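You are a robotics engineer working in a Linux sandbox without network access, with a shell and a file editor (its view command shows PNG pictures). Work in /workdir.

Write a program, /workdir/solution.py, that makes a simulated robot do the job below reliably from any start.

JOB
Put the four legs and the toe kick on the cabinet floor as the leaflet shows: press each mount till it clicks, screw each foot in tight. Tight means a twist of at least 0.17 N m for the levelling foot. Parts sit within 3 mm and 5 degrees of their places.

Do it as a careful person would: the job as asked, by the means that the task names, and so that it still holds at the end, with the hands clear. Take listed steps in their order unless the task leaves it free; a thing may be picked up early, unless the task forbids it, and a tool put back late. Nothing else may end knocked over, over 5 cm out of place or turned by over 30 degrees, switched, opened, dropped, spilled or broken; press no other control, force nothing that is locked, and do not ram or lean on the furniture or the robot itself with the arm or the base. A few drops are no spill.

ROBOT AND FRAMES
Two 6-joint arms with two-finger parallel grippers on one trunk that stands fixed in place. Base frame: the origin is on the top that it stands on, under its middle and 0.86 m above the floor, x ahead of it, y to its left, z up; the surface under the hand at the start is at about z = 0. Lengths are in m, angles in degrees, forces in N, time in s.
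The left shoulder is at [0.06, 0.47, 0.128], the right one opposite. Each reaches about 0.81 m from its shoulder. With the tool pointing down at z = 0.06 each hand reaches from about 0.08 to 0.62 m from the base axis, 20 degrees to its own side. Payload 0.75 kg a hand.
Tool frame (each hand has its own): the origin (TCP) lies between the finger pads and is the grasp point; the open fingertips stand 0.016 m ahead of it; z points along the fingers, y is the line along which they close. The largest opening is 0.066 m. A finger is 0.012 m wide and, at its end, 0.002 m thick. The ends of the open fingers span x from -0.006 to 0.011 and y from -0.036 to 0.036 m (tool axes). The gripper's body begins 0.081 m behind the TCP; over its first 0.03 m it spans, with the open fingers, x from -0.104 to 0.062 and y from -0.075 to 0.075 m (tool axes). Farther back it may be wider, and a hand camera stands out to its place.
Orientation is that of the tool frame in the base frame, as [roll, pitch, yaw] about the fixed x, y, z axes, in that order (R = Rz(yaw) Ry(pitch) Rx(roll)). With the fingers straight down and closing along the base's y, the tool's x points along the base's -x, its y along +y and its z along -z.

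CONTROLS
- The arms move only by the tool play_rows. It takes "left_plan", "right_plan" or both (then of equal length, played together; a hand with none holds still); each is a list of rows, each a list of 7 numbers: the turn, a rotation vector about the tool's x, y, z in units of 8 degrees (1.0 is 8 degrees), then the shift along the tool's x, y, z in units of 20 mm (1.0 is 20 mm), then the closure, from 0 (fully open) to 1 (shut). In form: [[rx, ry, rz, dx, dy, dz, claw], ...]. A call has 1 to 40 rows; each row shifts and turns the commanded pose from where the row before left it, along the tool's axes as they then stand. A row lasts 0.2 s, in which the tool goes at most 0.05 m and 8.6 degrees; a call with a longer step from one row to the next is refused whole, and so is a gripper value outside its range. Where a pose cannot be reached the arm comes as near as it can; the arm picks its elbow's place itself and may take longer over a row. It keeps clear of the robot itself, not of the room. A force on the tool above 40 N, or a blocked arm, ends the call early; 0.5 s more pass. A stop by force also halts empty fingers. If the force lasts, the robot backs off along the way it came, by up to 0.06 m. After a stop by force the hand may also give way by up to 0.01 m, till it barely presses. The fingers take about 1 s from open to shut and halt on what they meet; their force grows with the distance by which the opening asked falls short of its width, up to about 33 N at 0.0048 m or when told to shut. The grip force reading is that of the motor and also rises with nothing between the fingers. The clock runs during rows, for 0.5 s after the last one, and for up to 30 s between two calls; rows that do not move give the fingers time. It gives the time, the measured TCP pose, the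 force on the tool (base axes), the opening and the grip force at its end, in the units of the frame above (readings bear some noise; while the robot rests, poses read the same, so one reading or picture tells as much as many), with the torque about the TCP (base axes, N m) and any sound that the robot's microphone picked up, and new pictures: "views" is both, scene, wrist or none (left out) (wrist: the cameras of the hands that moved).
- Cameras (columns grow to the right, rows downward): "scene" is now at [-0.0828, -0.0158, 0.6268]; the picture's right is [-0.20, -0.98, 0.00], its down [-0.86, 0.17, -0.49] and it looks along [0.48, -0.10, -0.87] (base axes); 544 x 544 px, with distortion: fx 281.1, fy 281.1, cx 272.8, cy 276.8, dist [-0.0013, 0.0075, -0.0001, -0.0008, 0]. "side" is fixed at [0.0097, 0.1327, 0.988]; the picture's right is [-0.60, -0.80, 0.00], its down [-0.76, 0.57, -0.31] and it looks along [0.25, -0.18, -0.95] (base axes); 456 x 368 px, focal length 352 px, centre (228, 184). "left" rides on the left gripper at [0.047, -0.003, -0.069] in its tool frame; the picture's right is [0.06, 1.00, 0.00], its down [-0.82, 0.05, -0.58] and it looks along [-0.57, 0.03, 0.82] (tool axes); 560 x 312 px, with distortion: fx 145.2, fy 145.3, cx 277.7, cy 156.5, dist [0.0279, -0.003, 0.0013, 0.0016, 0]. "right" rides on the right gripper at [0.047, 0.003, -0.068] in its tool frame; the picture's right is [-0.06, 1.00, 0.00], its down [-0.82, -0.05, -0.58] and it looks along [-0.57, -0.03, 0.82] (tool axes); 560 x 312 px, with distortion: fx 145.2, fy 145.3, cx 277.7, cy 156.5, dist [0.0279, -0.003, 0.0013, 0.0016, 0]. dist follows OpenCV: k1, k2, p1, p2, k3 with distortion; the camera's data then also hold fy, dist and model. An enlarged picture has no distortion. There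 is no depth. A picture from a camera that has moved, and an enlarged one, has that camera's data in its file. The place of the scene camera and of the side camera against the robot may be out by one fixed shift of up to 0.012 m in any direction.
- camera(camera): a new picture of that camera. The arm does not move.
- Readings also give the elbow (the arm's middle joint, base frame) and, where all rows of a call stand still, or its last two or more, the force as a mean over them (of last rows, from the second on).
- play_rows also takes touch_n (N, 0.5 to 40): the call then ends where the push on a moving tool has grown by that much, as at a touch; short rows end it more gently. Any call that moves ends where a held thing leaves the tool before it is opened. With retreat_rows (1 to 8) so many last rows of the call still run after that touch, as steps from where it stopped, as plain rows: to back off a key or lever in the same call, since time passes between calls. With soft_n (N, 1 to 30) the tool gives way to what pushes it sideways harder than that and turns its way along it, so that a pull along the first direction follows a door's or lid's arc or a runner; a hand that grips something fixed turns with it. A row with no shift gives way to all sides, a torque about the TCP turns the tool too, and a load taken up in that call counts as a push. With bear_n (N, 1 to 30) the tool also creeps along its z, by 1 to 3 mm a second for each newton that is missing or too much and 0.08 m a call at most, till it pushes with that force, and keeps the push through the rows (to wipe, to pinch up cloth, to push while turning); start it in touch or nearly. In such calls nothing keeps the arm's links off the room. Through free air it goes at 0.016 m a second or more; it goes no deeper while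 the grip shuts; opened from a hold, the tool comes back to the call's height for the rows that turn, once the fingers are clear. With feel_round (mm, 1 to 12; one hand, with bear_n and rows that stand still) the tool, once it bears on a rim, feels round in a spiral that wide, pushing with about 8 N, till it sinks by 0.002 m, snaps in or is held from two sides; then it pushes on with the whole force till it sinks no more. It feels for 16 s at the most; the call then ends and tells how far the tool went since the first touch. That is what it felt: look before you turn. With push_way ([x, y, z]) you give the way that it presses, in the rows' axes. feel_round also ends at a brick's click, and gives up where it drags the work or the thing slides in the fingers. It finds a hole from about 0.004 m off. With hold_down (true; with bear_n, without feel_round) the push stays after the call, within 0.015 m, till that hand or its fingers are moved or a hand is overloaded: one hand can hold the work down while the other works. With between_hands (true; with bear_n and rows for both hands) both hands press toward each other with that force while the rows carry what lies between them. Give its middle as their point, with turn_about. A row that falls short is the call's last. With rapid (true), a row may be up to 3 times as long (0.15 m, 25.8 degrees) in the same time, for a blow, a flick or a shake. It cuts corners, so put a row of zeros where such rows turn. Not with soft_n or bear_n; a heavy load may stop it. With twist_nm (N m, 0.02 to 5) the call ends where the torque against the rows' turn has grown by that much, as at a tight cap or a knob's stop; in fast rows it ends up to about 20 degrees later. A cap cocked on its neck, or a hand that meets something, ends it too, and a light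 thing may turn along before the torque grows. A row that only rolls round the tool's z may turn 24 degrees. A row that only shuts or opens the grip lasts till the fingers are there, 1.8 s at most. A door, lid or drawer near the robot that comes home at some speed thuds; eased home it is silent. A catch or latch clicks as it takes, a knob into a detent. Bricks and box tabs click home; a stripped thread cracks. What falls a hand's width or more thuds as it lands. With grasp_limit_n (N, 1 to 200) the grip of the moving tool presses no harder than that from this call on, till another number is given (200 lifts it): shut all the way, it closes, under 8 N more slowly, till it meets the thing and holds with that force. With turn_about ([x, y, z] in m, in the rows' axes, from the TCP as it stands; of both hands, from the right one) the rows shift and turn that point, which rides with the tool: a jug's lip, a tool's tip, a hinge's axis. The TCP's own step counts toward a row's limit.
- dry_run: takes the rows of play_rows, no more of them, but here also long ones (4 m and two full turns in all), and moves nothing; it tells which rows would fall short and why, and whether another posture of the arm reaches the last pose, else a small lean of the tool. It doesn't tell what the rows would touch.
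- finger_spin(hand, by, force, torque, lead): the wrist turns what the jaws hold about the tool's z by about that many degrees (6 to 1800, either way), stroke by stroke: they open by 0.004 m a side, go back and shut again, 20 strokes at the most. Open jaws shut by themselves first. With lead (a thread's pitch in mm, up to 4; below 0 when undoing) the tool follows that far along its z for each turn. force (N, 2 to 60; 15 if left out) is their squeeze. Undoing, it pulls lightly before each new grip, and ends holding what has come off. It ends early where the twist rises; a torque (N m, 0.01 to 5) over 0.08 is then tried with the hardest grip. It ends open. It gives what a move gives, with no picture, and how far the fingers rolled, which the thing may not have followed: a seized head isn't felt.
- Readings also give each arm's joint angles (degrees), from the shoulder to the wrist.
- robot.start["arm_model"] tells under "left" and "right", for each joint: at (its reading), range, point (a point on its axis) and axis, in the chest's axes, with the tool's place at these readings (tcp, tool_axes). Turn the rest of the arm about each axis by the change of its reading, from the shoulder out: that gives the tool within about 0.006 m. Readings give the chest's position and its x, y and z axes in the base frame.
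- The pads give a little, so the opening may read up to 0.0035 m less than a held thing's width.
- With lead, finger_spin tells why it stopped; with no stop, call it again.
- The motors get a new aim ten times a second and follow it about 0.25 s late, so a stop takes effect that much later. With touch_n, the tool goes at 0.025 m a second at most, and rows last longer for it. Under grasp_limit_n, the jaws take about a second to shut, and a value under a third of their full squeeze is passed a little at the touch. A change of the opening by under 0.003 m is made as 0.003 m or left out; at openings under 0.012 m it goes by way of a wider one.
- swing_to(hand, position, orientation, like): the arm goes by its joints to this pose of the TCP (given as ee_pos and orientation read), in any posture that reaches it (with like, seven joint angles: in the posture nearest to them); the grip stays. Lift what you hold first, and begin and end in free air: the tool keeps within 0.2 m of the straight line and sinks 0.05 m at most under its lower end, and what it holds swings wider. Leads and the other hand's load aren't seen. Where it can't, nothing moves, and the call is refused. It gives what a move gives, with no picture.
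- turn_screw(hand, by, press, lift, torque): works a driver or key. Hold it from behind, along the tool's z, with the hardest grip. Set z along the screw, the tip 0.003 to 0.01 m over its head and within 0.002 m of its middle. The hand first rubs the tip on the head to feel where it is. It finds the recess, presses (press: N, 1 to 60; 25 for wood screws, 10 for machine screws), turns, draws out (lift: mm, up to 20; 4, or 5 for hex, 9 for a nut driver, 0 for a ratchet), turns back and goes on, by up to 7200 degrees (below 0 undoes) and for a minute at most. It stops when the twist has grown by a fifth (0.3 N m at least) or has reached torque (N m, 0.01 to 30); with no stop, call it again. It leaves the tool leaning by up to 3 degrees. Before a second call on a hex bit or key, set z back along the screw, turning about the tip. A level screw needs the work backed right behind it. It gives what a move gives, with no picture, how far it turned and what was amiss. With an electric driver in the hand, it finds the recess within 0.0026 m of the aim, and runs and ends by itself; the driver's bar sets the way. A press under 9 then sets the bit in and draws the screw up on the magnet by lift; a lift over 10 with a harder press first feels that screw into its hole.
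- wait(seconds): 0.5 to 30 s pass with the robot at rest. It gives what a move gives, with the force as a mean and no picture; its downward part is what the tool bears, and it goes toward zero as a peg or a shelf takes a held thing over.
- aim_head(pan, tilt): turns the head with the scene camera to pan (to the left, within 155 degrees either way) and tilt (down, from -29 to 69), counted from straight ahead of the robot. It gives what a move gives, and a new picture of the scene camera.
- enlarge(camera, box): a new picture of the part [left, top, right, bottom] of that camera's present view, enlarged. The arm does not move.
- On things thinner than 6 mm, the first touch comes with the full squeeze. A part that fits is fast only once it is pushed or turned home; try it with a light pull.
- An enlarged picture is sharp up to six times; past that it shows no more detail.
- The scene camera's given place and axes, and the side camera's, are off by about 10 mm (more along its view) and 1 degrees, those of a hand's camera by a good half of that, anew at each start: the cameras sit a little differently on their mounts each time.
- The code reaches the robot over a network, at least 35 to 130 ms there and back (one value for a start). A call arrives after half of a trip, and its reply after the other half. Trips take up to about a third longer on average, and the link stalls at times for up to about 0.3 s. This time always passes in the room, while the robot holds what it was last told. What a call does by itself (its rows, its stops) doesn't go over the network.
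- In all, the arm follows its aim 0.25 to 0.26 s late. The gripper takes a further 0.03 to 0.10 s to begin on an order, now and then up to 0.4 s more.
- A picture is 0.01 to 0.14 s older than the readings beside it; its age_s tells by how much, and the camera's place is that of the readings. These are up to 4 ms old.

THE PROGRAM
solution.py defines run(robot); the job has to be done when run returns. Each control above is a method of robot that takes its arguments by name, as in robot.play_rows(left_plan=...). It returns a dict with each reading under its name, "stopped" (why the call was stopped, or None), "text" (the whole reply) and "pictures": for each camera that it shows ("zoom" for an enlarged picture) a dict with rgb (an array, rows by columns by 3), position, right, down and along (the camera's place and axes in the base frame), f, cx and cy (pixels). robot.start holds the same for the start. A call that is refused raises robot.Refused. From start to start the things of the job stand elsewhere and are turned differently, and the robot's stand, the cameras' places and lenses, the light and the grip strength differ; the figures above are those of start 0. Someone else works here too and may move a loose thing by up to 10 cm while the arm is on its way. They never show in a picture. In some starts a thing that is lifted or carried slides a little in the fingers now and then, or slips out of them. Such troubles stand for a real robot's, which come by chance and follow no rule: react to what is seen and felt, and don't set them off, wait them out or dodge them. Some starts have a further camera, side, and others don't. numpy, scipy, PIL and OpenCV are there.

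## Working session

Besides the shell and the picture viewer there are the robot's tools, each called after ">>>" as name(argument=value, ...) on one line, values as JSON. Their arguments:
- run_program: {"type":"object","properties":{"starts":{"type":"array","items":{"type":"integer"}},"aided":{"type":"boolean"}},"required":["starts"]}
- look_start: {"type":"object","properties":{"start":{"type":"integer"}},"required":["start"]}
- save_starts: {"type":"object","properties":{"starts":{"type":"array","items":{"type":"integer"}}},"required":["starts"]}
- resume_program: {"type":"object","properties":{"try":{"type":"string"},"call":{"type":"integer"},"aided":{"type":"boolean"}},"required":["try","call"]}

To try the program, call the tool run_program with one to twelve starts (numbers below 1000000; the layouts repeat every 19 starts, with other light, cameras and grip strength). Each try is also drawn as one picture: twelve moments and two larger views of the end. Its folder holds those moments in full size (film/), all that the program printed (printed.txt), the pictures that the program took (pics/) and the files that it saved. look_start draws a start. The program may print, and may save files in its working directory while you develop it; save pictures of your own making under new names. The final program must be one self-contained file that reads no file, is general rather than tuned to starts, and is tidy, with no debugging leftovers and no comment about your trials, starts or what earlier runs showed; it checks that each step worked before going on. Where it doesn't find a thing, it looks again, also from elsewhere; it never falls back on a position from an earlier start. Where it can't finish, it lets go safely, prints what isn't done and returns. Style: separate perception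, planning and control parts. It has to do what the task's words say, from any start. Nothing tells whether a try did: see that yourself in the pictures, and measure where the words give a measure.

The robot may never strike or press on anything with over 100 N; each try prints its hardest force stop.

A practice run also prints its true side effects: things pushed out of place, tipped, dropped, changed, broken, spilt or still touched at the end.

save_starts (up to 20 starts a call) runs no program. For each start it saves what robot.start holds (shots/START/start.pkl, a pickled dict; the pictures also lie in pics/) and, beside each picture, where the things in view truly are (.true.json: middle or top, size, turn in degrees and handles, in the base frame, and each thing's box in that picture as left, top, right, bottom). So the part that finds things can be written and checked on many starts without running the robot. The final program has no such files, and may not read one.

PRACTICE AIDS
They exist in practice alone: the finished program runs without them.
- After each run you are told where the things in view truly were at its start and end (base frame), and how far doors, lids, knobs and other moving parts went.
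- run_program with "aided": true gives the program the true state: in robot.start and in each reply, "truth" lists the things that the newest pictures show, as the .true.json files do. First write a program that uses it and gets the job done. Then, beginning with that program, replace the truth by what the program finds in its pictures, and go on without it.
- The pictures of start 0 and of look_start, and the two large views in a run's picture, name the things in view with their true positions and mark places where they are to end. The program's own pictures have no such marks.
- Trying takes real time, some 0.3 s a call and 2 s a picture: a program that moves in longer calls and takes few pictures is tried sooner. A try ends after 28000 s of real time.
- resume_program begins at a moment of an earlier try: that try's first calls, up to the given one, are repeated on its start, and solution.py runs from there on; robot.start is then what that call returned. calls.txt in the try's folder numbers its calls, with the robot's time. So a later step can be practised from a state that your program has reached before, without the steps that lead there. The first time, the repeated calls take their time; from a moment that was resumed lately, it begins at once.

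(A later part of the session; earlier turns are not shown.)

```bash
cd /workdir && cat src/40_* src/70_*
```

```text
# ----------------------------------------------------------------------------
# Perception: pictures and fitting shapes to their edges
# ----------------------------------------------------------------------------

def camera_pose(data):
    u, _, v = np.linalg.svd(np.column_stack([data['right'], data['down'], data['along']]))
    return frame(u @ v, data['position'])


class Picture:
    """A picture without distortion and the pose that it was taken from."""

    def __init__(self, data, pose=None):
        self.rgb = np.asarray(data['rgb'])
        self.smooth = cv2.GaussianBlur(self.rgb.astype(np.float32), (0, 0), 0.9)
        self.size = np.array(self.rgb.shape[1::-1])
        self.focal = data['f']
        self.centre = np.array([data['cx'], data['cy']]) - 0.5
        self.pose = camera_pose(data) if pose is None else pose
        self.grain = max(0.3, 0.55 * np.percentile(norm(np.diff(self.smooth[::4, ::2], axis=1), axis=2), 35))

    @property
    def eye(self):
        return self.pose[:3, 3]

    def local(self, points):
        return (points - self.eye) @ self.pose[:3, :3]

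    def project(self, points):
        local = self.local(points)
        return self.centre + self.focal * local[..., :2] / np.maximum(local[..., 2:], 1e-3)

    def holds(self, pixels, margin=3):
        return ((pixels > margin) & (pixels < self.size - 1 - margin)).all(-1)

    def rays(self, pixels):
        flat = (np.asarray(pixels, float) - self.centre) / self.focal
        return np.concatenate([flat, np.ones(flat.shape[:-1] + (1,))], -1) @ self.pose[:3, :3].T

    def on_level(self, pixels, z):
        rays = self.rays(pixels)
        return self.eye + rays * (z - self.eye[2]) / rays[..., 2:]

    def colours(self, pixels):
        grid = pixels.reshape(len(pixels), -1, 2).astype(np.float32)
        found = cv2.remap(self.smooth, grid, None, cv2.INTER_LINEAR, borderMode=cv2.BORDER_REPLICATE)
        return found.reshape(pixels.shape[:-1] + (3,))

    def edges_near(self, points, tangents, signs, reach, length):
        """Finds the edge next to each point, within reach pixels, and how far it stands out of the grain.

        A sign of 1 asks for an edge that is darker to the left of the tangent."""
        pixels = self.project(points)
        along = unit(self.project(points + 1e-4 * tangents) - pixels)
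        across = np.c_[-along[:, 1], along[:, 0]]
        steps, spans = np.arange(-reach - 2, reach + 3), np.linspace(-length, length, 3 if length < 2 else 5)
        profile = self.colours(pixels[:, None, None] + steps[None, :, None, None] * across[:, None, None]
                               + spans[None, None, :, None] * along[:, None, None]).mean(2)
        slope = (profile[:, 2:] - profile[:, :-2]) / 2
        strength = np.where(slope.sum(2) * signs[:, None] < 0, 0, norm(slope, axis=2))
        contrast = strength / np.sqrt(profile[:, 1:-1].mean(2) + 8)
        before, here, after = contrast[:, :-2], contrast[:, 1:-1], contrast[:, 2:]
        offsets = steps[2:-2] + 0.5 * (before - after) / np.minimum(before - 2 * here + after, -1e-6)
        merit = np.where((here >= before) & (here > after),
                         np.sqrt(here) * np.exp(-0.5 * (offsets / (0.8 * reach + 0.5)) ** 2), 0)
        rows, best = np.arange(len(points)), merit.argmax(1)
        found = merit[rows, best] > 0
        return (pixels + across * np.where(found, offsets[rows, best], 0)[:, None], across,
                strength[rows, best + 1] * found / self.grain)


def stitch(wide, tiles, focal):
    """Joins enlarged pictures into one, each brought to the brightness of the wide picture."""
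    corners = np.array([(np.array([u, v]) - tile.centre) * focal / tile.focal
                        for tile in tiles for u, v in ((0, 0), tile.size - 1)])
    centre, size = -corners.min(0), np.ptp(corners, axis=0).astype(int)

    def resampled(picture, values, border):
        scale = focal / picture.focal
        warp = np.c_[scale * np.eye(2), centre - scale * picture.centre]
        return cv2.warpAffine(values, warp, tuple(int(n) for n in size), borderMode=border)

    coarse = resampled(wide, wide.rgb.astype(np.float32), cv2.BORDER_REPLICATE)
    total, weights = coarse * 1e-4, np.full(coarse.shape[:2], 1e-4, np.float32)
    for tile in tiles:
        fine = resampled(tile, tile.rgb.astype(np.float32), cv2.BORDER_REPLICATE)
        ramps = [np.minimum(np.arange(n), np.arange(n)[::-1]).clip(0, 20) / 20 for n in tile.size[::-1]]
        weight = resampled(tile, np.outer(*ramps).astype(np.float32), cv2.BORDER_CONSTANT)
        fair = (weight > 0.5) & (fine.max(2) < 240) & (coarse.min(2) > 25) & (fine.min(2) > 25)
        gain = np.median(coarse[fair] / fine[fair], 0) if fair.sum() > 100 else 1
        total += fine * gain * weight[..., None]
        weights += weight
    rgb = (total / weights[..., None]).clip(0, 255).astype(np.uint8)
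    return Picture({'rgb': rgb, 'f': focal, 'cx': centre[0] + 0.5, 'cy': centre[1] + 0.5}, wide.pose)


TRUST = 0.1
Guess = namedtuple('Guess', 'pose spread')
Fit = namedtuple('Fit', 'pose share count')


def guess(pose, shifts, turns, pivot=None):
    """A pose that may be off by shifts along, and turns (degrees) about, the axes of a pivot."""
    pivot = frame(None, pose[:3, 3]) if pivot is None else pivot
    axes, lever, turns = pivot[:3, :3], pose[:3, 3] - pivot[:3, 3], rad(turns)
    return Guess(pose, np.block([[axes * shifts, np.cross(axes.T, lever).T * turns], [np.zeros((3, 3)), axes * turns]]))


def find_edges(shape, pose, picture, reach, occluders):
    """Pairs the edge points of a shape that are in sight with edges of the picture, within a reach in metres."""
    points, tangents, signs = shape.edges(apply(inverse(pose), picture.eye))
    world = apply(pose, points)
    seen = picture.holds(picture.project(world)) & (picture.local(world)[:, 2] > 0.02)
    seen[seen] = ~hidden(world[seen], picture.eye, occluders)
    if seen.sum() < 3:
        return None
    world, tangents = world[seen], tangents[seen] @ pose[:3, :3].T
    scale = picture.focal / np.median(picture.local(world)[:, 2])
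    pixels, across, strength = picture.edges_near(
        world, tangents, signs[seen], int(np.clip(reach * scale, 2, 60)), np.clip(0.0012 * scale, 1.5, 4))
    breadth = norm(np.cross(tangents, unit(world - picture.eye)), axis=1)
    return picture, points[seen], pixels, across, breadth, np.clip((strength - 1.6) / 3, 0, 1), max(0.25 * reach * scale, 0.35)


def fit_pose(shape, prior, pictures, reaches, occluders=(), start=None):
    """Moves a shape from a guess until its edges lie on those in the pictures, sought within each reach in turn."""
    pose, firmness = prior.pose if start is None else start, np.linalg.inv(prior.spread @ prior.spread.T)
    for reach in reaches:
        matches = list(filter(None, (find_edges(shape, pose, picture, reach, occluders) for picture in pictures)))
        if not matches:
            return Fit(prior.pose, 0.0, 0)
        for _ in range(4):
            normal, pull = firmness, -firmness @ difference(pose, prior.pose)
            count = sought = 0
            for picture, points, pixels, across, breadth, weight, sigma in matches:
                world = apply(pose, points)
                local = picture.local(world)
                miss = ((picture.project(world) - pixels) * across).sum(1) / sigma
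                gradient = np.c_[across, -(across * local[:, :2]).sum(1) / local[:, 2]]
                gradient = gradient @ picture.pose[:3, :3].T * picture.focal / (local[:, 2:] * sigma)
                jacobian = np.c_[gradient, np.cross(world - pose[:3, 3], gradient)]
                trust = TRUST * breadth * weight / (1 + (miss / 1.5) ** 2) ** 2
                normal = normal + jacobian.T @ (jacobian * trust[:, None])
                pull = pull - jacobian.T @ (trust * miss)
                count, sought = count + breadth @ ((abs(miss) < 2.5) & (weight > 0.3)), sought + breadth.sum()
            pose = twisted(pose, np.linalg.solve(normal, pull))
    return Fit(pose, count / sought, count)


def locate(shape, guesses, pictures, occluders, tries, reaches=(0.005, 0.003, 0.0015, 0.0008)):
    """The best of several fits that begin scattered round the guesses."""
    occluders = [body for body in occluders if any(
        body.hides(apply(guesses[0].pose, shape.points), picture.eye).any() for picture in pictures)]
    scatter = np.random.default_rng(0).normal(size=(tries, 6))
    scatter[0] = 0
    best, best_merit = Fit(guesses[0].pose, 0.0, 0), 0
    for k, draw in enumerate(scatter):
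        for prior in guesses:
            fit = fit_pose(shape, prior, pictures, reaches, occluders, twisted(prior.pose, prior.spread @ draw))
            surprise = norm(np.linalg.solve(prior.spread, difference(fit.pose, prior.pose)))
            merit = fit.share * fit.count ** 0.5 * np.exp(-0.004 * surprise ** 2)
            if merit > best_merit:
                best, best_merit = fit, merit
        if best.share > 0.92 - 0.015 * k:
            break
    return best


def hunt(shape, poses, pictures, occluders):
    """The best fit to be found from rough poses: round after round, the best few are shaken and fitted again."""
    random, fits = np.random.default_rng(0), []
    for _ in range(10):
        fits += [fit_pose(shape, guess(pose, 0.012, 20), pictures, (0.008, 0.005, 0.003, 0.0015, 0.0008), occluders)
                 for pose in poses]
        fits.sort(key=lambda fit: -fit.share * fit.count ** 0.5)
        if fits[0].share > 0.76:
            break
        poses = [twisted(fits[k].pose, random.normal(size=6) * np.repeat([0.005, 0.25], 3))
                 for k in (0, 0, 1, 2, 4, 7, 11, 16) for _ in range(4)]
    return fits[0]


# ----------------------------------------------------------------------------
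# Control: moving an arm
# ----------------------------------------------------------------------------

DEAD_BAND = rad([0.20, 0.62, 0.55, 0.25, 0.12, 0.32])
STIFFNESS = np.array([43.0, 265.0, 227.0, 10.0, 37.0, 10.4])


class Arm:
    """Moves one arm along joint paths and makes up for the friction in its joints."""

    def __init__(self, robot, side):
        self.robot, self.side = robot, side
        self.model = Kinematics(side)
        self.claw = 0.0
        self.heard = ''
        self.take(robot.start)
        self.forget_aim()
        self.lens = Picture(robot.start['pictures'][side])
        self.model.camera = self.model.given_camera = inverse(self.read_pose) @ self.lens.pose

    def take(self, reply):
        self.reply = reply
        self.heard += str(reply.get('heard', ''))
        turn = Rotation.from_euler('xyz', self.reading('orientation'), degrees=True)
        self.read_pose = frame(turn.as_matrix(), self.reading('ee_pos'))
        sign = SIDES[self.side]
        coarse = rad(self.reading('joint angles'))[[0, 1, 3, 4, 5, 6]] * [sign, 1, 1, sign, 1, sign]
        fine = self.model.read_joints(self.read_pose, coarse[3])
        self.joints = fine if fine is not None and abs(fine - coarse).max() < rad(0.6) else coarse
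        return reply

    def reading(self, name):
        return self.reply[f'{self.side}_{name}']

    @property
    def pose(self):
        return self.model.pose(self.joints)

    @property
    def eye(self):
        return self.pose @ self.model.camera

    @property
    def gap(self):
        return self.reading('finger_gap')

    @property
    def push_force(self):
        """How hard the tool pushes down; below zero it pulls."""
        return self.reading('ft_force')[2]

    @property
    def accuracy(self):
        """How near the tool can be brought to a place: the more the arm is stretched, the less exact it is."""
        return np.interp(norm((self.pose[:3, 3] - self.model.shoulder)[:2]), [0.5, 0.6], [0.001, 0.0025])

    def play(self, rows, **options):
        return self.take(self.robot.play_rows(**{f'{self.side}_plan': rows}, **options))

    def rows(self, aims):
        """Rows that lead the command through the given joint aims."""
        rows, last = [], self.model.read_pose(self.aim)
        for aim in aims:
            pose = self.model.read_pose(aim)
            turn, shift = rotvec(last[:3, :3].T @ pose[:3, :3]), pose[:3, 3] - last[:3, 3]
            count = int(max(1, np.ceil(norm(shift) / 0.048), np.ceil(deg(norm(turn)) / 8.4)))
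            for k in range(count):
                local = (last[:3, :3] @ rot(turn * k / count)).T @ shift
                rows.append([float(x) for x in (*deg(turn) / 8 / count, *local / 0.02 / count, self.claw)])
            last = pose
        return rows

    def command(self, aims, **options):
        """Plays joint aims; tells whether they were played to the end."""
        rows = self.rows(aims)
        for first in range(0, len(rows), 40):
            reply = self.play(rows[first:first + 40], **options)
            if reply['stopped'] or any('out of reach' in key for key in reply):
                self.forget_aim()
                return False
        self.aim = aims[-1].copy()
        return True

    def forget_aim(self):
        self.aim, self.heading = self.joints.copy(), np.zeros(6)

    def follow(self, path, **options):
        """Follows a joint path, each joint's aim leading by its dead band."""
        aims, turned_at = [], self.joints.copy()
        lead = self.aim - self.joints - DEAD_BAND * self.heading
        for joints in path:
            travel = joints - turned_at
            moved = (abs(travel) > rad(0.12)) | (travel * self.heading > 0)
            self.heading = np.where(moved, np.sign(travel), self.heading)
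            turned_at = np.where(moved, joints, turned_at)
            aims.append(joints + lead + DEAD_BAND * self.heading)
        return self.command(aims + aims[-1:], **options)

    def sweep(self, goal, bump=0.0):
        """Goes to a posture by an arc of the joints."""
        way = norm(self.model.read_pose(goal)[:3, 3] - self.read_pose[:3, 3]) + 0.7 * bump
        count = int(np.ceil(1.5 * max(way / 0.033, deg(abs(goal - self.joints).max()) / 8, 0.5)))
        arrived = self.follow(arc(self.joints, goal, bump, count + (way > 0.01)))
        if arrived and way > 0.05:
            self.aim = self.joints + DEAD_BAND * self.heading
        return arrived

    def line(self, goal, speed=0.01, **options):
        """Goes straight to a pose, speed metres a row."""
        start = self.pose
        twist = difference(goal, start)
        count = int(np.ceil(max(norm(twist[:3]) / speed, deg(norm(twist[3:])) / 5, 1)))
        path = [self.model.joints(twisted(start, twist * (k + 1) / count)) for k in range(count)]
        if any(joints is None for joints in path):
            return False
        return self.follow(path, **options)

    def settle(self, goal, way, tolerance, tries=5):
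        """Nudges the joints until the tool is at the pose, less exactly along the way; returns the miss."""
        for left in range(tries, -1, -1):
            miss = difference(goal, self.pose)
            shift = miss[:3] - np.clip(miss[:3] @ unit(way), -0.0012, 0.0012) * unit(way)
            askew = deg(norm(miss[3:])) > max(0.9, 900 * tolerance)
            if not left or norm(shift) < tolerance and not askew:
                break
            joints = self.model.joints(goal)
            error = joints - self.joints if askew and joints is not None else self.shift_error(shift)
            heading = np.where(abs(error) > rad(0.03), np.sign(error), 0)
            slack = abs(heading - self.heading) * heading * DEAD_BAND * 0.6
            self.heading = np.where(heading != 0, heading, self.heading)
            aim = self.aim + slack + error * abs(heading)
            if not self.command([aim, aim]):
                break
        return norm(shift)

    def approach(self, goal, way, steps, tolerance):
        """Comes to a pose from the offset way in steps, each correcting the one before; tells whether it got there."""
        for share in np.linspace(1, 0, steps + 1)[1:]:
            pose = shifted(goal, share * way)
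            if not self.line(pose) or norm(pose[:3, 3] - self.pose[:3, 3]) > 0.009:
                return False
        return self.settle(goal, way, tolerance) < 0.002 + 1.3 * tolerance

    def jacobian(self):
        here = self.pose
        return np.column_stack([difference(self.model.pose(self.joints + 1e-4 * step), here) / 1e-4
                                for step in np.eye(6)])

    def shift_error(self, shift):
        """The turns of the three big joints that shift the tool."""
        jacobian = self.jacobian()[:3, :3]
        return np.r_[np.linalg.solve(jacobian.T @ jacobian + 1e-4 * np.eye(3), jacobian.T @ shift), 0, 0, 0]

    def give(self, force):
        """How far each joint's aim has to lie beyond its place for the tool to exert the force."""
        return self.jacobian()[:3].T @ force / STIFFNESS

    def push(self, force):
        aims = [self.aim + self.give(force) * share for share in (0.25, 0.5, 0.75, 1, 1)]
        return self.command(aims)

    def press(self, goal, most, done=lambda: False, pivot=None):
        """Goes straight down toward a pose and pushes harder, up to a force, for as long as it is held up.

        With a pivot, it twists to and fro about the upright through that point when it is held up short of the pose."""
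        rate = np.linalg.lstsq(self.jacobian(), -np.r_[UP, 0, 0, 0], rcond=0.01)[0]
        heading = np.where(abs(rate) > 0.4, np.sign(rate), self.heading)
        lead = self.aim - self.joints + DEAD_BAND * (heading - self.heading)
        self.heading, force, drift, twist, pose = heading, 0.0, np.zeros(3), rad(7), goal
        step = np.clip(most / 7, 2.5, 4)
        while force <= most + 6 and not done():
            miss = pose[:3, 3] - self.pose[:3, 3]
            drift = np.clip(drift + 0.5 * miss * [1, 1, 0], -0.003, 0.003)
            joints = self.model.joints(shifted(pose, drift - (miss[2] + 0.003) * UP))
            if joints is None or miss[2] > 0.004 or norm(miss[:2]) > 0.008:
                break
            if not self.command([joints + lead + self.give(-force * UP)] * 2):
                break
            progress = pose[2, 3] - self.pose[2, 3] - miss[2]
            if progress > 0.0045:
                force = max(0, force - step)
            elif progress < 0.0012:
                if self.push_force > most:
                    break
                force += step
                if pivot is not None and force > 18 and miss[2] < -0.0015:
                    twist = -twist
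                    pose = frame(rot_z(twist), pivot) @ shifted(goal, -pivot)

    def wriggle(self, goal):
        """Sinks to a pose in small circles and turns, so that a close fit finds its way."""
        height, path = self.pose[2, 3] - goal[2, 3], []
        for share in np.linspace(0, 1, 38):
            size, angle = min(1, 8 * share, 8 * (1 - share)), 10 * np.pi * share
            path.append(self.model.joints(twisted(goal, np.array([
                0.0013 * size * np.cos(angle), 0.0013 * size * np.sin(angle), height * (1 - share),
                0, 0, rad(0.6) * size * np.sin(0.6 * angle)]))))
        if all(joints is not None for joints in path):
            self.follow(path)

    def relax(self):
        """Takes the load off the tool."""
        self.command([(self.aim + self.joints) / 2, self.joints])
        self.heading = np.zeros(6)

    def roll(self, angle, step=23.0, **options):
        """Turns the wrist by an angle in degrees; tells whether it got to the end."""
        count = int(np.ceil(abs(angle) / step + 1e-6))
        rows = [[0, 0, float(angle / count / 8), 0, 0, 0, self.claw]] * count + [[0, 0, 0, 0, 0, 0, self.claw]]
        if self.play(rows, **options)['stopped']:
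            self.forget_aim()
            return False
        self.aim[5] += rad(angle)
        self.heading[5] = np.sign(angle)
        return True

    def set_opening(self, opening):
        """Sets the opening that the fingers take during the next move."""
        self.claw = float(np.clip(1 - opening / FULL_GAP, 0, 1))

    def grip(self, opening):
        self.set_opening(opening)
        if self.play([[0, 0, 0, 0, 0, 0, self.claw]])['stopped']:
            self.forget_aim()

    def holds(self, shape):
        return self.claw == 1 and -0.0055 < self.gap - FITTINGS[shape].width < 0.003
```

```bash
cd /workdir && cat devrun.py; cat lg.sh ovs.py pp.py; cat t25.py; ls runs/034_start25 | head -20; ls runs/034_start25/ov | tail -20
```

```text
"""dev wrapper: logging, overlays, checkpoints. solution.py = 'from devrun import run'"""
import sys,os,time,pickle,glob,shutil,traceback,io,re
import core
from core import *
from dev import overlay
np.set_printoptions(suppress=True,precision=1,linewidth=250)
SHAPES={'PANEL':PANEL,'BOARD':BOARD,'KICK':KICK,'MOUNT':MOUNT,'TUBE':TUBE,'FOOT':FOOT,'NEIGHBOURS':NEIGHBOURS,'ROOM':ROOM}
class S: n=0; t=0; truth=None; f=None; depth=0; robot=None; job=None; stop=None
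def log(*a):
    if S.f: print('%4d %6.1f'%(S.n,S.t),'  '*S.depth+' '.join(str(x) for x in a),file=S.f,flush=True)
class Proxy:
    def __init__(s,r): s.r=r; s.Refused=r.Refused; s.start=r.start
    def __getattr__(s,name):
        def call(**k):
            try: reply=getattr(s.r,name)(**k)
            except s.r.Refused as e: log('REFUSED',name,e); raise
            S.n+=1; S.t=reply.get('time',S.t)
            if reply.get('truth'): S.truth=reply['truth']
            return reply
        return call
class P(pickle.Pickler):
    def persistent_id(s,o):
        for k,v in SHAPES.items():
            if o is v: return k
        if isinstance(o,Proxy): return 'robot'
        if S.robot is not None and o is S.robot.Refused: return 'refused'
    def reducer_override(s,o):
        if isinstance(o,Picture): return (mkpic,(cv2.imencode('.png',o.rgb)[1],o.focal,o.centre,o.pose))
        return NotImplemented
def mkpic(png,f,c,pose): return Picture(dict(rgb=cv2.imdecode(png,1),f=f,cx=c[0]+.5,cy=c[1]+.5),pose)
class U(pickle.Unpickler):
    def persistent_load(s,k): return S.robot if k=='robot' else (S.robot and S.robot.Refused) if k=='refused' else SHAPES[k]
def dump(o,f): 
    with open(f,'wb') as h: P(h).dump(o)
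def load(f): return U(open(f,'rb')).load()
def mm(v): return np.round(np.asarray(v)*1000,1)
def desc(x):
    if isinstance(x,Arm): return x.side
    if isinstance(x,Seat): return '%s%d'%(x.shape.name,x.hole)
    if isinstance(x,Shape): return x.name
    if isinstance(x,Body): return '%s@%s/%d°'%(x.shape.name,mm(x.place).round(),tilt_of(x.pose))
    if isinstance(x,Move): return 'Move(%.1f %s %s %s %s)'%(x.cost,x.side,desc(x.pose),x.opening and round(x.opening*1000),desc(x.aim))
    if isinstance(x,np.ndarray) and x.shape==(4,4): return '%s/%d°/%d'%(mm(x[:3,3]),180-tilt_of(x),deg(yaw_of(x)))
    if isinstance(x,(list,tuple)): return '['+' '.join(desc(y) for y in x)+']'
    if isinstance(x,float): return '%.4g'%x
    if isinstance(x,np.ndarray): return str(np.round(x,3).tolist())
    return '' if callable(x) else str(x)
def wrap(cls,name,after=None):
    f=getattr(cls,name)
    def g(s,*a,**k):
        log(name,*[desc(x) for x in a],k or ''); S.depth+=1; t=time.process_time()
        try: r=f(s,*a,**k)
        except Trouble as e: log('!! TROUBLE',e); raise
        finally: S.depth-=1
        if after: after(s,r,time.process_time()-t,*a)
        return r
    setattr(cls,name,g)
def truth_of(shape,pose):
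    if not S.truth: return ''
    c=apply(pose,[0,.0145,0] if shape is KICK else [0,0,-.009] if shape is PANEL else [0,0,0])
    L=[t for t in S.truth if shape.name in t['name']]
    if not L: return ''
    t=min(L,key=lambda t:norm(c-t['centre'])); return 'TRUE %s tilt %s yaw %s err %s'%(mm(t['centre']),t['tilt'],t['yaw'],mm(c-t['centre']))
_locate=core.locate
def locate(shape,guesses,pictures,occluders,tries,*a):
    t=time.process_time(); fit=_locate(shape,guesses,pictures,occluders,tries,*a); pose,share=fit[:2]; g=guesses[0].pose; d=difference(pose,g); who=sys._getframe(1).f_code.co_name.replace('look_','')
    log('  LOC',who,shape.name,'share %.2f/%d'%fit[1:],'at',mm(pose[:3,3]),'tilt %.1f'%tilt_of(pose),'d',mm(d[:3]),'%.1f°'%angle_between(pose[:3,2],g[:3,2]),'cpu %.1f'%(time.process_time()-t),truth_of(shape,pose))
    tag='ov/%04d_%s'%(S.n,shape.name.split()[-1])
    if who not in('calibrate','lacks','panel_in'): dump(dict(shape=shape,guesses=guesses,pictures=pictures,who=who,occluders=[b for b in occluders],tries=tries,more=a,pose=pose,share=share,truth=S.truth),tag+'.pkl')
    return fit
_hunt=core.hunt
def hunt(shape,poses,pictures,occluders):
    t=time.process_time(); fit=_hunt(shape,poses,pictures,occluders); pose=fit.pose
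    log('  HUNT',shape.name,'share %.2f/%d'%fit[1:],'at',mm(pose[:3,3]),'tilt %.1f'%tilt_of(pose),'d',mm(pose[:3,3]-poses[0][:3,3]),'cpu %.1f'%(time.process_time()-t),truth_of(shape,pose))
    dump(dict(shape=shape,guesses=poses,pictures=pictures,who='hunt',occluders=list(occluders),pose=pose,share=fit.share,truth=S.truth),'ov/%04d_%s.pkl'%(S.n,shape.name)); return fit
def install():
    core.locate=locate; core.hunt=hunt
    for n in 'take_stock calibrate pick straighten work_loose line_up deliver set_down insert check_seat press_home screw_in shift_panel back_off leave let_go close_in withdraw'.split():
        if hasattr(Job,n): wrap(Job,n)
    for n in 'pick put from_above stroke end_view'.split():
        f=getattr(Planner,n)
        def g(s,*a,f=f,n=n):
            t=time.process_time(); r=f(s,*a); log('  plan',n,desc(r),'cpu %.1f'%(time.process_time()-t)); return r
        setattr(Planner,n,g)
    for n in 'press relax push grip approach wriggle'.split(): wrap(Arm,n)
    play=Arm.play
    def p(s,rows,**o):
        r=play(s,rows,**o); T=s.pose
        log('  .',s.side[0],len(rows),mm(T[:3,3]),'%.1f°'%(180-tilt_of(T)),'q6 %.0f'%deg(s.joints[5]),'F',np.array(s.reading('ft_force')),'tz',s.reading('wrist_torque')[2],'gap %.1f'%(s.gap*1000),r['stopped'] or '',r.get('heard','') or '',*[k for k in r if 'out of reach' in k]); return r
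    Arm.play=p
    cal=Kinematics.calibrate
    def c(s,sg):
        m=cal(s,sg); log('CAL miss',mm(m),'off',deg(s.offsets),'shift',mm(s.shift),'cam',mm(s.camera[:3,3])); return m
    Kinematics.calibrate=c
    srun=Search.run
    def sr(s,exp):
        t=time.process_time(); f=srun(s,exp); log('SEARCH cpu %.1f'%(time.process_time()-t),'panel',desc(s.table.panel.pose),truth_of(PANEL,s.table.panel.pose))
        for b in f: log('   ',desc(b),'q %.2f'%getattr(b,'quality',-1),truth_of(b.shape,b.pose))
        cv2.imwrite('ov/%04d_survey.jpg'%S.n,overlay(s.picture,f+s.known+s.table.grounds[:2],scale=1,gamma=.8)[...,::-1]); dump(dict(picture=s.picture,table=s.table,expected=exp,truth=S.truth),'ov/%04d_survey.pkl'%S.n); return f
    Search.run=sr
    lk=Overview.lacks
    def lacks(s,body,things):
        others=[t for t in things if not t.same(body)]; fit=fit_pose(body.shape,guess(body.pose,.002,2),[s.picture],(.003,.002,.0015),others)
        r=lk(s,body,things); log('   SEAT',desc(body),'share %.2f'%fit.share,'colour %.2f sight %.2f'%s.colour_share(Body(body.shape,fit.pose),others),'LACKS'*int(r)); return r
    Overview.lacks=lacks
    nx=Job.next_step
    def n(s,shape):
        log('== STEP',shape.name,'home',len(s.table.home),'placed',len(s.table.placed))
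        R={h:a.reply for h,a in s.arms.items()}
        for a in s.arms.values(): a.reply={k:v for k,v in a.reply.items() if k not in('pictures',)}
        dump(dict(job=s,n=S.n,t=S.t,shape=shape),'ck/%04d.pkl'%S.n)
        if S.stop and S.stop(s,shape): raise KeyboardInterrupt
        return nx(s,shape)
    Job.next_step=n
def run(robot,stop=None):
    os.makedirs('ov',exist_ok=True); os.makedirs('ck',exist_ok=True); shutil.copy('/workdir/core.py','core_used.py')
    S.f=open('log.txt','w'); S.robot=Proxy(robot); S.stop=stop; install(); S.t=robot.start['time']
    try:
        if S.t<.01: job=Job(S.robot)
        else:
            k=os.getcwd().split('_')[-1]; job=None
            for f in sorted(glob.glob('/workdir/runs/*_%s/log.txt'%k),reverse=True):
                for l in open(f):
                    if '== STEP' in l and abs(float(l.split()[1])-S.t)<.151 and job is None:
                        D=load(os.path.dirname(f)+'/ck/%04d.pkl'%int(l.split()[0]))
                        if all(norm(np.array(a.reading('ee_pos'))-robot.start[h+'_ee_pos'])<.002 for h,a in D['job'].arms.items()): job=D['job']; S.n=D['n']; log('resumed from',f)
            job.failures=Trouble,robot.Refused; job.fumbles=0
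        S.job=job; job.run()
    except KeyboardInterrupt: print('dev stop')
    except Exception: log(traceback.format_exc()); print(traceback.format_exc()[-600:])
    log('END cpu %.0f'%time.process_time())
# lg.sh run from to [all]  : log lines between call numbers
awk -v a=$2 -v b=$3 '$1>=a && $1<=b' runs/$1/log.txt | if [ -z "$4" ]; then grep -v '  \. [lr] '; else cat; fi | sed 's/  */ /g; s/ cpu 0\.[0-9]//' | cut -c1-${W:-200}
# ovs.py file.pkl... : overlay of stored fits
import sys,devrun,dev,cv2
from devrun import *
ims=[]
for f in sys.argv[1:]:
    D=load(f)
    if 'picture' in D: continue
    for p in D['pictures']:
        im=overlay(p,[Body(D['shape'],D['pose'])],scale=1.4); ims+= [cv2.resize(p.rgb,im.shape[1::-1]),im]
dev.tile(ims,4)
# pp.py RUN a b [cols scale]: montage of the program's pictures between call numbers (skips survey tiles)
import sys,os,re,glob
from PIL import Image, ImageDraw
run,a,b=sys.argv[1],int(sys.argv[2]),int(sys.argv[3])
calls=[l.split() for l in open(f'runs/{run}/calls.txt')]
fs=sorted((f for f in glob.glob(f'runs/{run}/pics/*.png') if not os.path.basename(f).startswith('000')),key=lambda f:int(os.path.basename(f).split('_')[0]))
L=[]; on=False; it=iter(fs)
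for c in calls:
    if c[3]=='aim_head': on=True; f=next(it); L.append((int(c[0]),c[1],f))
    elif c[3] in('enlarge','camera'):
        f=next(it,None)
        if not on and f: L.append((int(c[0]),c[1],f))
    else: on=False
L=[x for x in L if a<=x[0]<=b]
cols=int(sys.argv[4]) if len(sys.argv)>4 else 4; s=float(sys.argv[5]) if len(sys.argv)>5 else .6
w,h=int(560*s),int(312*s); W=Image.new('RGB',(w*cols,h*((len(L)+cols-1)//cols))); d=ImageDraw.Draw(W)
for i,(n,t,f) in enumerate(L):
    im=Image.open(f).convert('RGB').point(lambda v:int(255*(v/255)**.7))
    if 'scene' in f: im=im.crop((130,120,420,282))
    W.paste(im.resize((w,h),Image.LANCZOS),((i%cols)*w,(i//cols)*h)); d.text(((i%cols)*w+3,(i//cols)*h+3),f'{n} {t}s {os.path.basename(f)}',fill=(255,255,0))
W.save('view/a.png'); print(len(L))
from t11 import *
import io,contextlib
def drop(j,shape,tilt,xy,yaw):
    t=j.table; b=[b for b in t.loose if b.shape is shape][0]
    pose=frame(rot_z(yaw)@rot_y(rad(tilt)),[*xy,.2]); pts=apply(pose,shape.points)
    z=0
    for g in t.grounds[:2]:
        if (abs(apply(inverse(g.pose),pose[:3,3])[:2])<g.shape.HALF).all(): z=max(z,g.place[2])
    b.pose=raised(pose,z-pts[:,2].min()); return b
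rng=np.random.default_rng(int(sys.argv[1]))
shape={'f':FOOT,'m':MOUNT,'t':TUBE}[sys.argv[2]]; tilt=float(sys.argv[3])
for n in range(int(sys.argv[4])):
    k=int(rng.choice([0,2,7,11,15,16]))
    with contextlib.redirect_stdout(io.StringIO()): j=FJob(k)
    t=j.table
    for sh in FITTINGS:
        for seat in t.seats(sh):
            if sh is shape and seat.hole==3: break
            t.placed[seat]=inverse(t.panel.pose)@t.target(seat); t.home.add(seat); t.loose.remove([b for b in t.loose if b.shape is sh][0])
        if sh is shape: break
    while True:
        xy=t.board.place[:2]+rng.uniform(-1,1,2)*[.22,.3]
        b=drop(j,shape,tilt,xy,rng.uniform(0,7))
        if clearance(b.points+[0,0,.001],[o for o in t.everything if o is not b])>0: break
    j.table.due=lambda: None if Seat(shape,3) in t.home else shape
    B=io.StringIO(); t0=time.process_time()
    with contextlib.redirect_stdout(B): j.work()
    print(k,(b.place*1000).round(),'OK  ' if Seat(shape,3) in t.home else 'FAIL',' '.join(j.log)[:150],B.getvalue()[:60].replace('\n',' '),'cpu %.0f'%(time.process_time()-t0),flush=True)
calls.txt
ck
core_used.py
film
film.png
log.txt
ov
pics
printed.txt
solution.py
0653_survey.jpg
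0653_survey.pkl
0663_survey.jpg
0663_survey.pkl
0673_survey.jpg
0673_survey.pkl
0683_survey.jpg
0683_survey.pkl
0693_survey.jpg
0693_survey.pkl
0703_survey.jpg
0703_survey.pkl
0713_survey.jpg
0713_survey.pkl
0723_survey.jpg
0723_survey.pkl
0733_survey.jpg
0733_survey.pkl
0736_kick.pkl
0736_panel.pkl
```

```bash
cd /workdir && W=170 sh lg.sh 034_start25 395 470 all | head -120; ls runs/034_start25/ov | grep survey | head -20
```

```text
 395 480.6 . l 2 [315.7 109.9 123.9] 0.4° q6 6 F [-0.1 -0.1 11.8] tz 0.02 gap 28.8 
 396 481.6 . l 2 [315.6 110.3 123.1] 0.4° q6 6 F [ 1.5 -0.9 12.9] tz -0.02 gap 28.8 
 397 482.6 . l 2 [315.5 109.9 118.2] 0.5° q6 6 F [ 0.6 -0.4 12.8] tz 0.03 gap 28.8 
 398 483.6 . l 2 [315.7 110.1 114.4] 0.4° q6 6 F [ 2. -2.8 13.6] tz 0.0 gap 28.8 
 399 484.6 . l 2 [315.4 110.1 111.8] 0.4° q6 6 F [-1.9 2.6 11. ] tz -0.02 gap 28.8 
 400 485.5 . l 2 [315.4 110. 110.3] 0.4° q6 6 F [ 0.5 0.2 13.8] tz 0.0 gap 28.8 
 401 486.5 . l 2 [315.7 110.4 109.2] 0.4° q6 6 F [ 1.2 -1.5 15.4] tz 0.0 gap 28.8 
 402 487.5 . l 2 [315.7 110.4 109.1] 0.4° q6 6 F [-0.5 0.6 17.1] tz 0.01 gap 28.8 
 403 488.4 . l 2 [315.6 110.4 109.1] 0.4° q6 6 F [ 2. -2.5 23.8] tz -0.07 gap 28.8 
 404 489.4 . l 2 [315.6 110.3 109. ] 0.4° q6 6 F [ 0.5 -0.7 27.2] tz -0.03 gap 28.8 
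 404 489.4 relax 
 405 490.4 . l 2 [315.2 110.8 109.4] 0.5° q6 6 F [-4.1 4.8 -7.4] tz -0.05 gap 28.8 
 406 490.4 LOC in_hand tube share 0.85/88 at [314.9 111.4 79.2] tilt 0.2 d [-0.1 0.2 0. ] 0.4° TRUE [327. 106. 78.] tilt 0 yaw 102.0 err [-12.1 5.4 1.2]
 406 490.4 let_go left 0.0516 
 406 490.4 relax 
 407 491.5 . l 2 [314.5 110.7 109.5] 0.5° q6 5 F [-3.5 5.2 -5.4] tz -0.16 gap 28.8 
 407 491.5 grip 0.0516 
 408 492.5 . l 1 [315.6 111.1 110.2] 0.7° q6 5 F [-2.3 3.8 -2.8] tz 0.0 gap 51.8 
 408 492.5 withdraw left [-0.0, -0.0, 0.055] 
 409 494.5 . l 7 [316.4 110.2 167. ] 0.9° q6 5 F [ 1.3 0.3 -3.8] tz 0.01 gap 51.8 
 409 494.5 check_seat left tube1 
 410 494.5 LOC at_panel panel share 1.00/132 at [266.8 12.7 32.2] tilt 0.0 d [-0.3 0.9 0.2] 0.0° TRUE [278. 8. 23.] tilt 0 yaw -91.0 err [-11.2 4.7 0.2]
 411 494.5 LOC at_placed tube share 0.96/103 at [314.2 111.4 79.2] tilt 0.5 d [ 0.2 0. -0. ] 0.6° TRUE [326. 106. 78.] tilt 0 yaw 102.0 err [-11.8 5.4 1.2]
 411 494.5 take_stock toe kick 
 412 498.9 . l 18 [222.8 423.5 279.4] 3.5° q6 1 F [ 3.7 -2. 4.4] tz 0.02 gap 51.8 
 421 499.9 LOC panel_in panel share 1.00/184 at [266.4 12.7 32. ] tilt 0.0 d [-0.4 -0. -0. ] 0.0° TRUE [278. 8. 23.] tilt 0 yaw -91.0 err [-11.6 4.7 -0. ]
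 421 499.9 LOC lacks tube share 0.95/107 at [183.6 -84.9 78.5] tilt 0.5 d [ 0. -0.1 -0.1] 0.1° TRUE [196. -90. 78.] tilt 0 yaw -52.0 err [-12.4 5.1 0.5]
 421 499.9 SEAT tube@[184. -85. 79.]/0° share 0.95 colour 0.62 sight 0.88 
 421 499.9 LOC lacks tube share 0.90/104 at [308.5 -88.3 78.3] tilt 0.4 d [-0.3 -0.1 -0.7] 0.2° TRUE [321. -93. 78.] tilt 0 yaw -2.0 err [-12.5 4.7 0.3]
 421 499.9 SEAT tube@[309. -88. 79.]/0° share 0.91 colour 0.71 sight 0.81 
 421 499.9 LOC lacks tube share 0.95/108 at [188.8 114.2 78.6] tilt 0.1 d [-0. -0.2 -0.6] 0.3° TRUE [201. 109. 78.] tilt 0 yaw 107.0 err [-12.2 5.2 0.6]
 421 499.9 SEAT tube@[189. 114. 79.]/0° share 0.95 colour 0.65 sight 0.86 
 421 499.9 LOC lacks tube share 0.94/109 at [313.9 111.1 78.2] tilt 0.8 d [-0.1 -0.1 -0.8] 0.5° TRUE [326. 106. 78.] tilt 0 yaw 102.0 err [-12.1 5.1 0.2]
 421 499.9 SEAT tube@[314. 111. 79.]/0° share 0.94 colour 0.68 sight 0.79 
 421 499.9 SEARCH cpu 7.8 panel [266.4 12.7 32. ]/179°/-91 TRUE [278. 8. 23.] tilt 0 yaw -91.0 err [-11.6 4.7 0. ]
 421 499.9 toe kick@[423. 7. 54.]/1° q 1.04 TRUE [450. 2. 54.] tilt 0 yaw -92.0 err [-12.3 4.8 -0.1]
 421 499.9 foot@[446. 228. 31.]/3° q 0.76 TRUE [457. 223. 31.] tilt 4 yaw -14.0 err [-11.3 4.7 -0.4]
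 421 499.9 foot@[ 390. -189. 30.]/1° q 0.71 TRUE [ 401. -194. 32.] tilt 0 yaw -92.0 err [-10.5 4.6 -1.8]
 421 499.9 foot@[441. 343. 18.]/50° q 0.52 TRUE [453. 338. 17.] tilt 50 yaw -4.0 err [-12.4 4.7 1.3]
 421 499.9 foot@[ 479. -271. 30.]/54° q 0.36 TRUE [ 506. -283. 17.] tilt 50 yaw 16.0 err [-27. 11.8 13.5]
 421 499.9 == STEP toe kick home 8 placed 8
 421 499.9 pick [toe kick@[423. 7. 54.]/1°] [toe kick0] 
 421 499.9 plan pick Move(2.6 left [459.5 9.8 90.7]/19°/87 34 [toe kick@[423. 7. 54.]/1° toe kick@[ 9. -37. 35.]/159°])
 422 516.2 . l 24 [462.5 37.1 156.4] 18.9° q6 48 F [-11.1 11.9 -4. ] tz 0.06 gap 33.8 
 424 516.2 LOC from_head panel share 1.00/184 at [266.6 12.7 31.8] tilt 0.0 d [ 0.1 0.1 -0.2] 0.0° TRUE [278. 8. 23.] tilt 0 yaw -91.0 err [-11.4 4.7 -0.2]
 424 516.2 LOC at_loose toe kick share 0.87/263 at [424.1 7.3 52.7] tilt 0.3 d [ 0.8 0. -0.9] 0.3° TRUE [450. 2. 54.] tilt 0 yaw -92.0 err [-11.4 4.8 -1.2]
 424 516.2 plan pick Move(1.8 left [461. 9.9 89.2]/20°/87 34 [toe kick@[424. 7. 53.]/0° toe kick@[ 9. -37. 35.]/159°])
 425 518.0 . l 4 [460.4 23.1 119.2] 19.7° q6 48 F [ 0.2 -0.7 2.5] tz 0.08 gap 33.8 
 427 518.0 LOC from_head panel share 1.00/184 at [266.6 12.7 31.8] tilt 0.0 d [ 0.1 0.1 -0.2] 0.0° TRUE [278. 8. 23.] tilt 0 yaw -91.0 err [-11.4 4.7 -0.2]
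 427 518.0 LOC at_loose toe kick share 0.83/235 at [424.4 7.3 52.4] tilt 0.3 d [ 0.3 0. -0.3] 0.3° TRUE [450. 2. 54.] tilt 0 yaw -92.0 err [-11.1 4.8 -1.6]
 427 518.0 close_in left [461.3 9.9 88.9]/20°/87 
 427 518.0 approach [461.3 9.9 88.9]/20°/87 [0.0, 0.012, 0.033] 3 0.0025 
 428 519.4 . l 2 [461.5 17.8 112.1] 20.3° q6 48 F [ 1.3 -1.1 3.4] tz 0.07 gap 33.8 
 429 520.6 . l 3 [460. 14.6 94.8] 19.6° q6 49 F [-12.4 11.8 -2.1] tz 0.01 gap 33.8 
 430 521.5 . l 2 [461.8 8.1 90.3] 20.2° q6 49 F [-0.1 -0.5 2.2] tz -0.11 gap 33.8 
 430 521.5 grip 0 
 431 522.7 . l 1 [462. 7.6 90.1] 20.2° q6 48 F [11. -9.7 7.3] tz -0.09 gap 11.5 
 431 522.7 work_loose left toe kick@[425. 5. 53.]/0° 
 432 523.9 . l 3 [461.8 9.1 100.9] 19.6° q6 47 F [-6.5 6.1 -3.4] tz -0.07 gap 11.5 
 432 523.9 withdraw left [0.0, 0.0, 0.045] 
 433 525.8 . l 5 [461.1 9. 147.4] 20.3° q6 45 F [-6.3 7.6 -0.5] tz -0.05 gap 0.0 stopped in row 5 (left hand): the held thing left the tool; the commanded pose is now the
 433 525.8 !! TROUBLE the toe kick is not in the fingers
 433 525.8 back_off 
 433 525.8 relax 
 434 526.8 . l 2 [461.7 7.9 145.1] 20.5° q6 45 F [ 5.5 -5.2 2.3] tz 0.01 gap 0.0 
 434 526.8 withdraw left [-0.0, 0.018, 0.047] 
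 435 528.1 . l 4 [461.3 16. 156.7] 20.2° q6 45 F [ 8.3 -8.9 2. ] tz 0.01 gap 0.0 
 435 528.1 take_stock toe kick 
 436 533.7 . l 25 [226.6 427.2 295.1] 2.6° q6 1 F [ 4. -1.5 3.6] tz -0.05 gap 0.0 
 445 534.8 LOC panel_in panel share 1.00/184 at [266.5 12.7 32. ] tilt 0.0 d [ 0. -0. 0.] 0.0° TRUE [278. 8. 23.] tilt 0 yaw -91.0 err [-11.5 4.7 0. ]
 445 534.8 LOC lacks tube share 0.94/106 at [183.6 -84.9 78.5] tilt 0.5 d [ 0. -0.1 -0.2] 0.1° TRUE [196. -90. 78.] tilt 0 yaw -52.0 err [-12.4 5.1 0.5]
 445 534.8 SEAT tube@[184. -85. 79.]/0° share 0.94 colour 0.62 sight 0.88 
 445 534.8 LOC lacks tube share 0.89/103 at [308.6 -88.3 78.5] tilt 0.3 d [-0.2 -0.1 -0.5] 0.1° TRUE [321. -93. 78.] tilt 0 yaw -2.0 err [-12.4 4.7 0.5]
 445 534.8 SEAT tube@[309. -88. 79.]/0° share 0.89 colour 0.73 sight 0.86 
 445 534.8 LOC lacks tube share 0.97/110 at [188.8 114.2 78.6] tilt 0.1 d [-0. -0.2 -0.6] 0.3° TRUE [201. 109. 78.] tilt 0 yaw 107.0 err [-12.2 5.2 0.6]
 445 534.8 SEAT tube@[189. 114. 79.]/0° share 0.96 colour 0.64 sight 0.86 
 445 534.8 LOC lacks tube share 0.92/106 at [313.9 111.2 78.2] tilt 0.9 d [-0. -0.1 -0.7] 0.5° TRUE [326. 106. 78.] tilt 0 yaw 102.0 err [-12.1 5.2 0.2]
 445 534.8 SEAT tube@[314. 111. 79.]/0° share 0.91 colour 0.71 sight 0.83 
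 445 534.8 SEARCH cpu 16.4 panel [266.5 12.7 32. ]/179°/-91 TRUE [278. 8. 23.] tilt 0 yaw -91.0 err [-11.5 4.7 0. ]
 445 534.8 foot@[446. 228. 31.]/4° q 0.80 TRUE [457. 223. 31.] tilt 4 yaw -14.0 err [-11.3 4.8 -0.4]
 445 534.8 foot@[ 390. -189. 30.]/1° q 0.71 TRUE [ 401. -194. 32.] tilt 0 yaw -92.0 err [-10.5 4.7 -1.8]
 445 534.8 foot@[440. 343. 18.]/50° q 0.55 TRUE [453. 338. 17.] tilt 50 yaw -4.0 err [-12.5 4.6 1.3]
 445 534.8 foot@[ 479. -271. 30.]/54° q 0.36 TRUE [ 506. -283. 17.] tilt 50 yaw 16.0 err [-26.8 11.8 13.3]
 445 534.8 toe kick@[516. 68. 56.]/1° q 0.32 TRUE [433. 4. 35.] tilt 46 yaw -92.0 err [69. 64.8 20.4]
 445 534.8 == STEP toe kick home 8 placed 8
 445 534.8 pick [toe kick@[516. 68. 56.]/1°] [toe kick0] 
 445 534.8 plan pick Move(5.9 left [479. 71.8 91.9]/10°/-92 34 [toe kick@[516. 68. 56.]/1° toe kick@[ -4. -37. 37.]/169°]) cpu 2.0
 446 562.5 . l 27 [482. 85.6 162.9] 10.0° q6 -130 F [-12.4 10.8 -5. ] tz -0.06 gap 34.1 
 448 562.5 LOC from_head panel share 1.00/184 at [266.5 12.7 32. ] tilt 0.0 d [ 0.1 -0. -0. ] 0.0° TRUE [278. 8. 23.] tilt 0 yaw -91.0 err [-11.5 4.7 -0. ]
 448 562.5 LOC at_loose toe kick share 0.46/135 at [524.4 73. 57. ] tilt 0.4 d [7.9 4.8 1.4] 0.4° TRUE [433. 4. 35.] tilt 46 yaw -92.0 err [76.9 69.5 21.9]
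 448 562.5 plan pick Move(5.5 left [487.2 76. 93.6]/9°/-91 34 [toe kick@[524. 73. 57.]/0° toe kick@[ -4. -37. 37.]/169°]) cpu 1.5
 449 566.3 . l 4 [486.8 82.7 124.5] 9.0° q6 -130 F [ 13.7 -11.4 2.6] tz 0.03 gap 34.1 
 451 566.3 LOC from_head panel share 1.00/184 at [266.5 12.7 31.9] tilt 0.0 d [ 0. 0.1 -0.1] 0.0° TRUE [278. 8. 23.] tilt 0 yaw -91.0 err [-11.5 4.7 -0.1]
 451 566.3 LOC at_loose toe kick share 0.37/108 at [514.8 75. 57.8] tilt 0.3 d [-9.6 1.9 0.7] 0.3° TRUE [433. 4. 35.] tilt 46 yaw -92.0 err [67.3 71.4 22.7]
 451 566.3 !! TROUBLE the toe kick is not where it seemed to be
 451 566.3 back_off 
 451 566.3 relax 
 452 568.3 . l 2 [486.7 83.5 129. ] 8.9° q6 -130 F [1.7 1. 1.4] tz -0.05 gap 34.1 
 452 568.3 withdraw left [0.0, 0.008, 0.049] 
 453 569.8 . l 4 [485.3 84.5 149.9] 8.9° q6 -131 F [-11. 8.4 -3.4] tz -0.07 gap 34.1 
 453 569.8 take_stock toe kick 
 454 575.7 . l 27 [221. 424.8 277.7] 2.2° q6 0 F [ 3.4 -3.1 3.9] tz 0.08 gap 34.1 
 463 576.8 LOC panel_in panel share 1.00/184 at [266.5 12.7 32. ] tilt 0.0 d [0. 0. 0.] 0.0° TRUE [278. 8. 23.] tilt 0 yaw -91.0 err [-11.5 4.7 0. ]
 463 576.8 LOC lacks tube share 0.94/106 at [183.6 -84.9 78.5] tilt 0.5 d [ 0. -0.1 -0.2] 0.1° TRUE [196. -90. 78.] tilt 0 yaw -52.0 err [-12.4 5.1 0.5]
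 463 576.8 SEAT tube@[184. -85. 79.]/0° share 0.95 colour 0.63 sight 0.88 
 463 576.8 LOC lacks tube share 0.89/103 at [308.6 -88.3 78.5] tilt 0.4 d [-0.2 -0.1 -0.5] 0.2° TRUE [321. -93. 78.] tilt 0 yaw -2.0 err [-12.4 4.7 0.5]
 463 576.8 SEAT tube@[309. -88. 79.]/0° share 0.89 colour 0.73 sight 0.86 
 463 576.8 LOC lacks tube share 0.96/109 at [188.8 114.2 78.7] tilt 0.1 d [-0.1 -0.2 -0.5] 0.3° TRUE [201. 109. 78.] tilt 0 yaw 107.0 err [-12.2 5.2 0.7]
 463 576.8 SEAT tube@[189. 114. 79.]/0° share 0.97 colour 0.64 sight 0.86 
 463 576.8 LOC lacks tube share 0.91/106 at [313.9 111.1 78.3] tilt 0.8 d [-0.1 -0.1 -0.7] 0.5° TRUE [326. 106. 78.] tilt 0 yaw 102.0 err [-12.1 5.1 0.3]
 463 576.8 SEAT tube@[314. 111. 79.]/0° share 0.91 colour 0.71 sight 0.83 
 463 576.8 SEARCH cpu 15.3 panel [266.5 12.7 32. ]/179°/-91 TRUE [278. 8. 23.] tilt 0 yaw -91.0 err [-11.5 4.7 0. ]
 463 576.8 foot@[446. 228. 31.]/4° q 0.77 TRUE [457. 223. 31.] tilt 4 yaw -14.0 err [-11.3 4.8 -0.4]
 463 576.8 foot@[ 391. -189. 30.]/1° q 0.71 TRUE [ 401. -194. 32.] tilt 0 yaw -92.0 err [-10.4 4.6 -1.8]
 463 576.8 foot@[441. 343. 18.]/50° q 0.60 TRUE [453. 338. 17.] tilt 50 yaw -4.0 err [-12.4 4.7 1.2]
 463 576.8 foot@[ 479. -271. 30.]/53° q 0.38 TRUE [ 506. -283. 17.] tilt 50 yaw 16.0 err [-26.9 11.8 13.5]
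 464 600.9 . l 25 [204.1 198.7 269.4] 0.9° q6 72 F [-1.8 5.6 -4. ] tz 0.14 gap 34.1 
0011_survey.jpg
0011_survey.pkl
0232_survey.jpg
0232_survey.pkl
0421_survey.jpg
0421_survey.pkl
0445_survey.jpg
0445_survey.pkl
0463_survey.jpg
0463_survey.pkl
0473_survey.jpg
0473_survey.pkl
0483_survey.jpg
0483_survey.pkl
0494_survey.jpg
0494_survey.pkl
0504_survey.jpg
0504_survey.pkl
0514_survey.jpg
0514_survey.pkl
```

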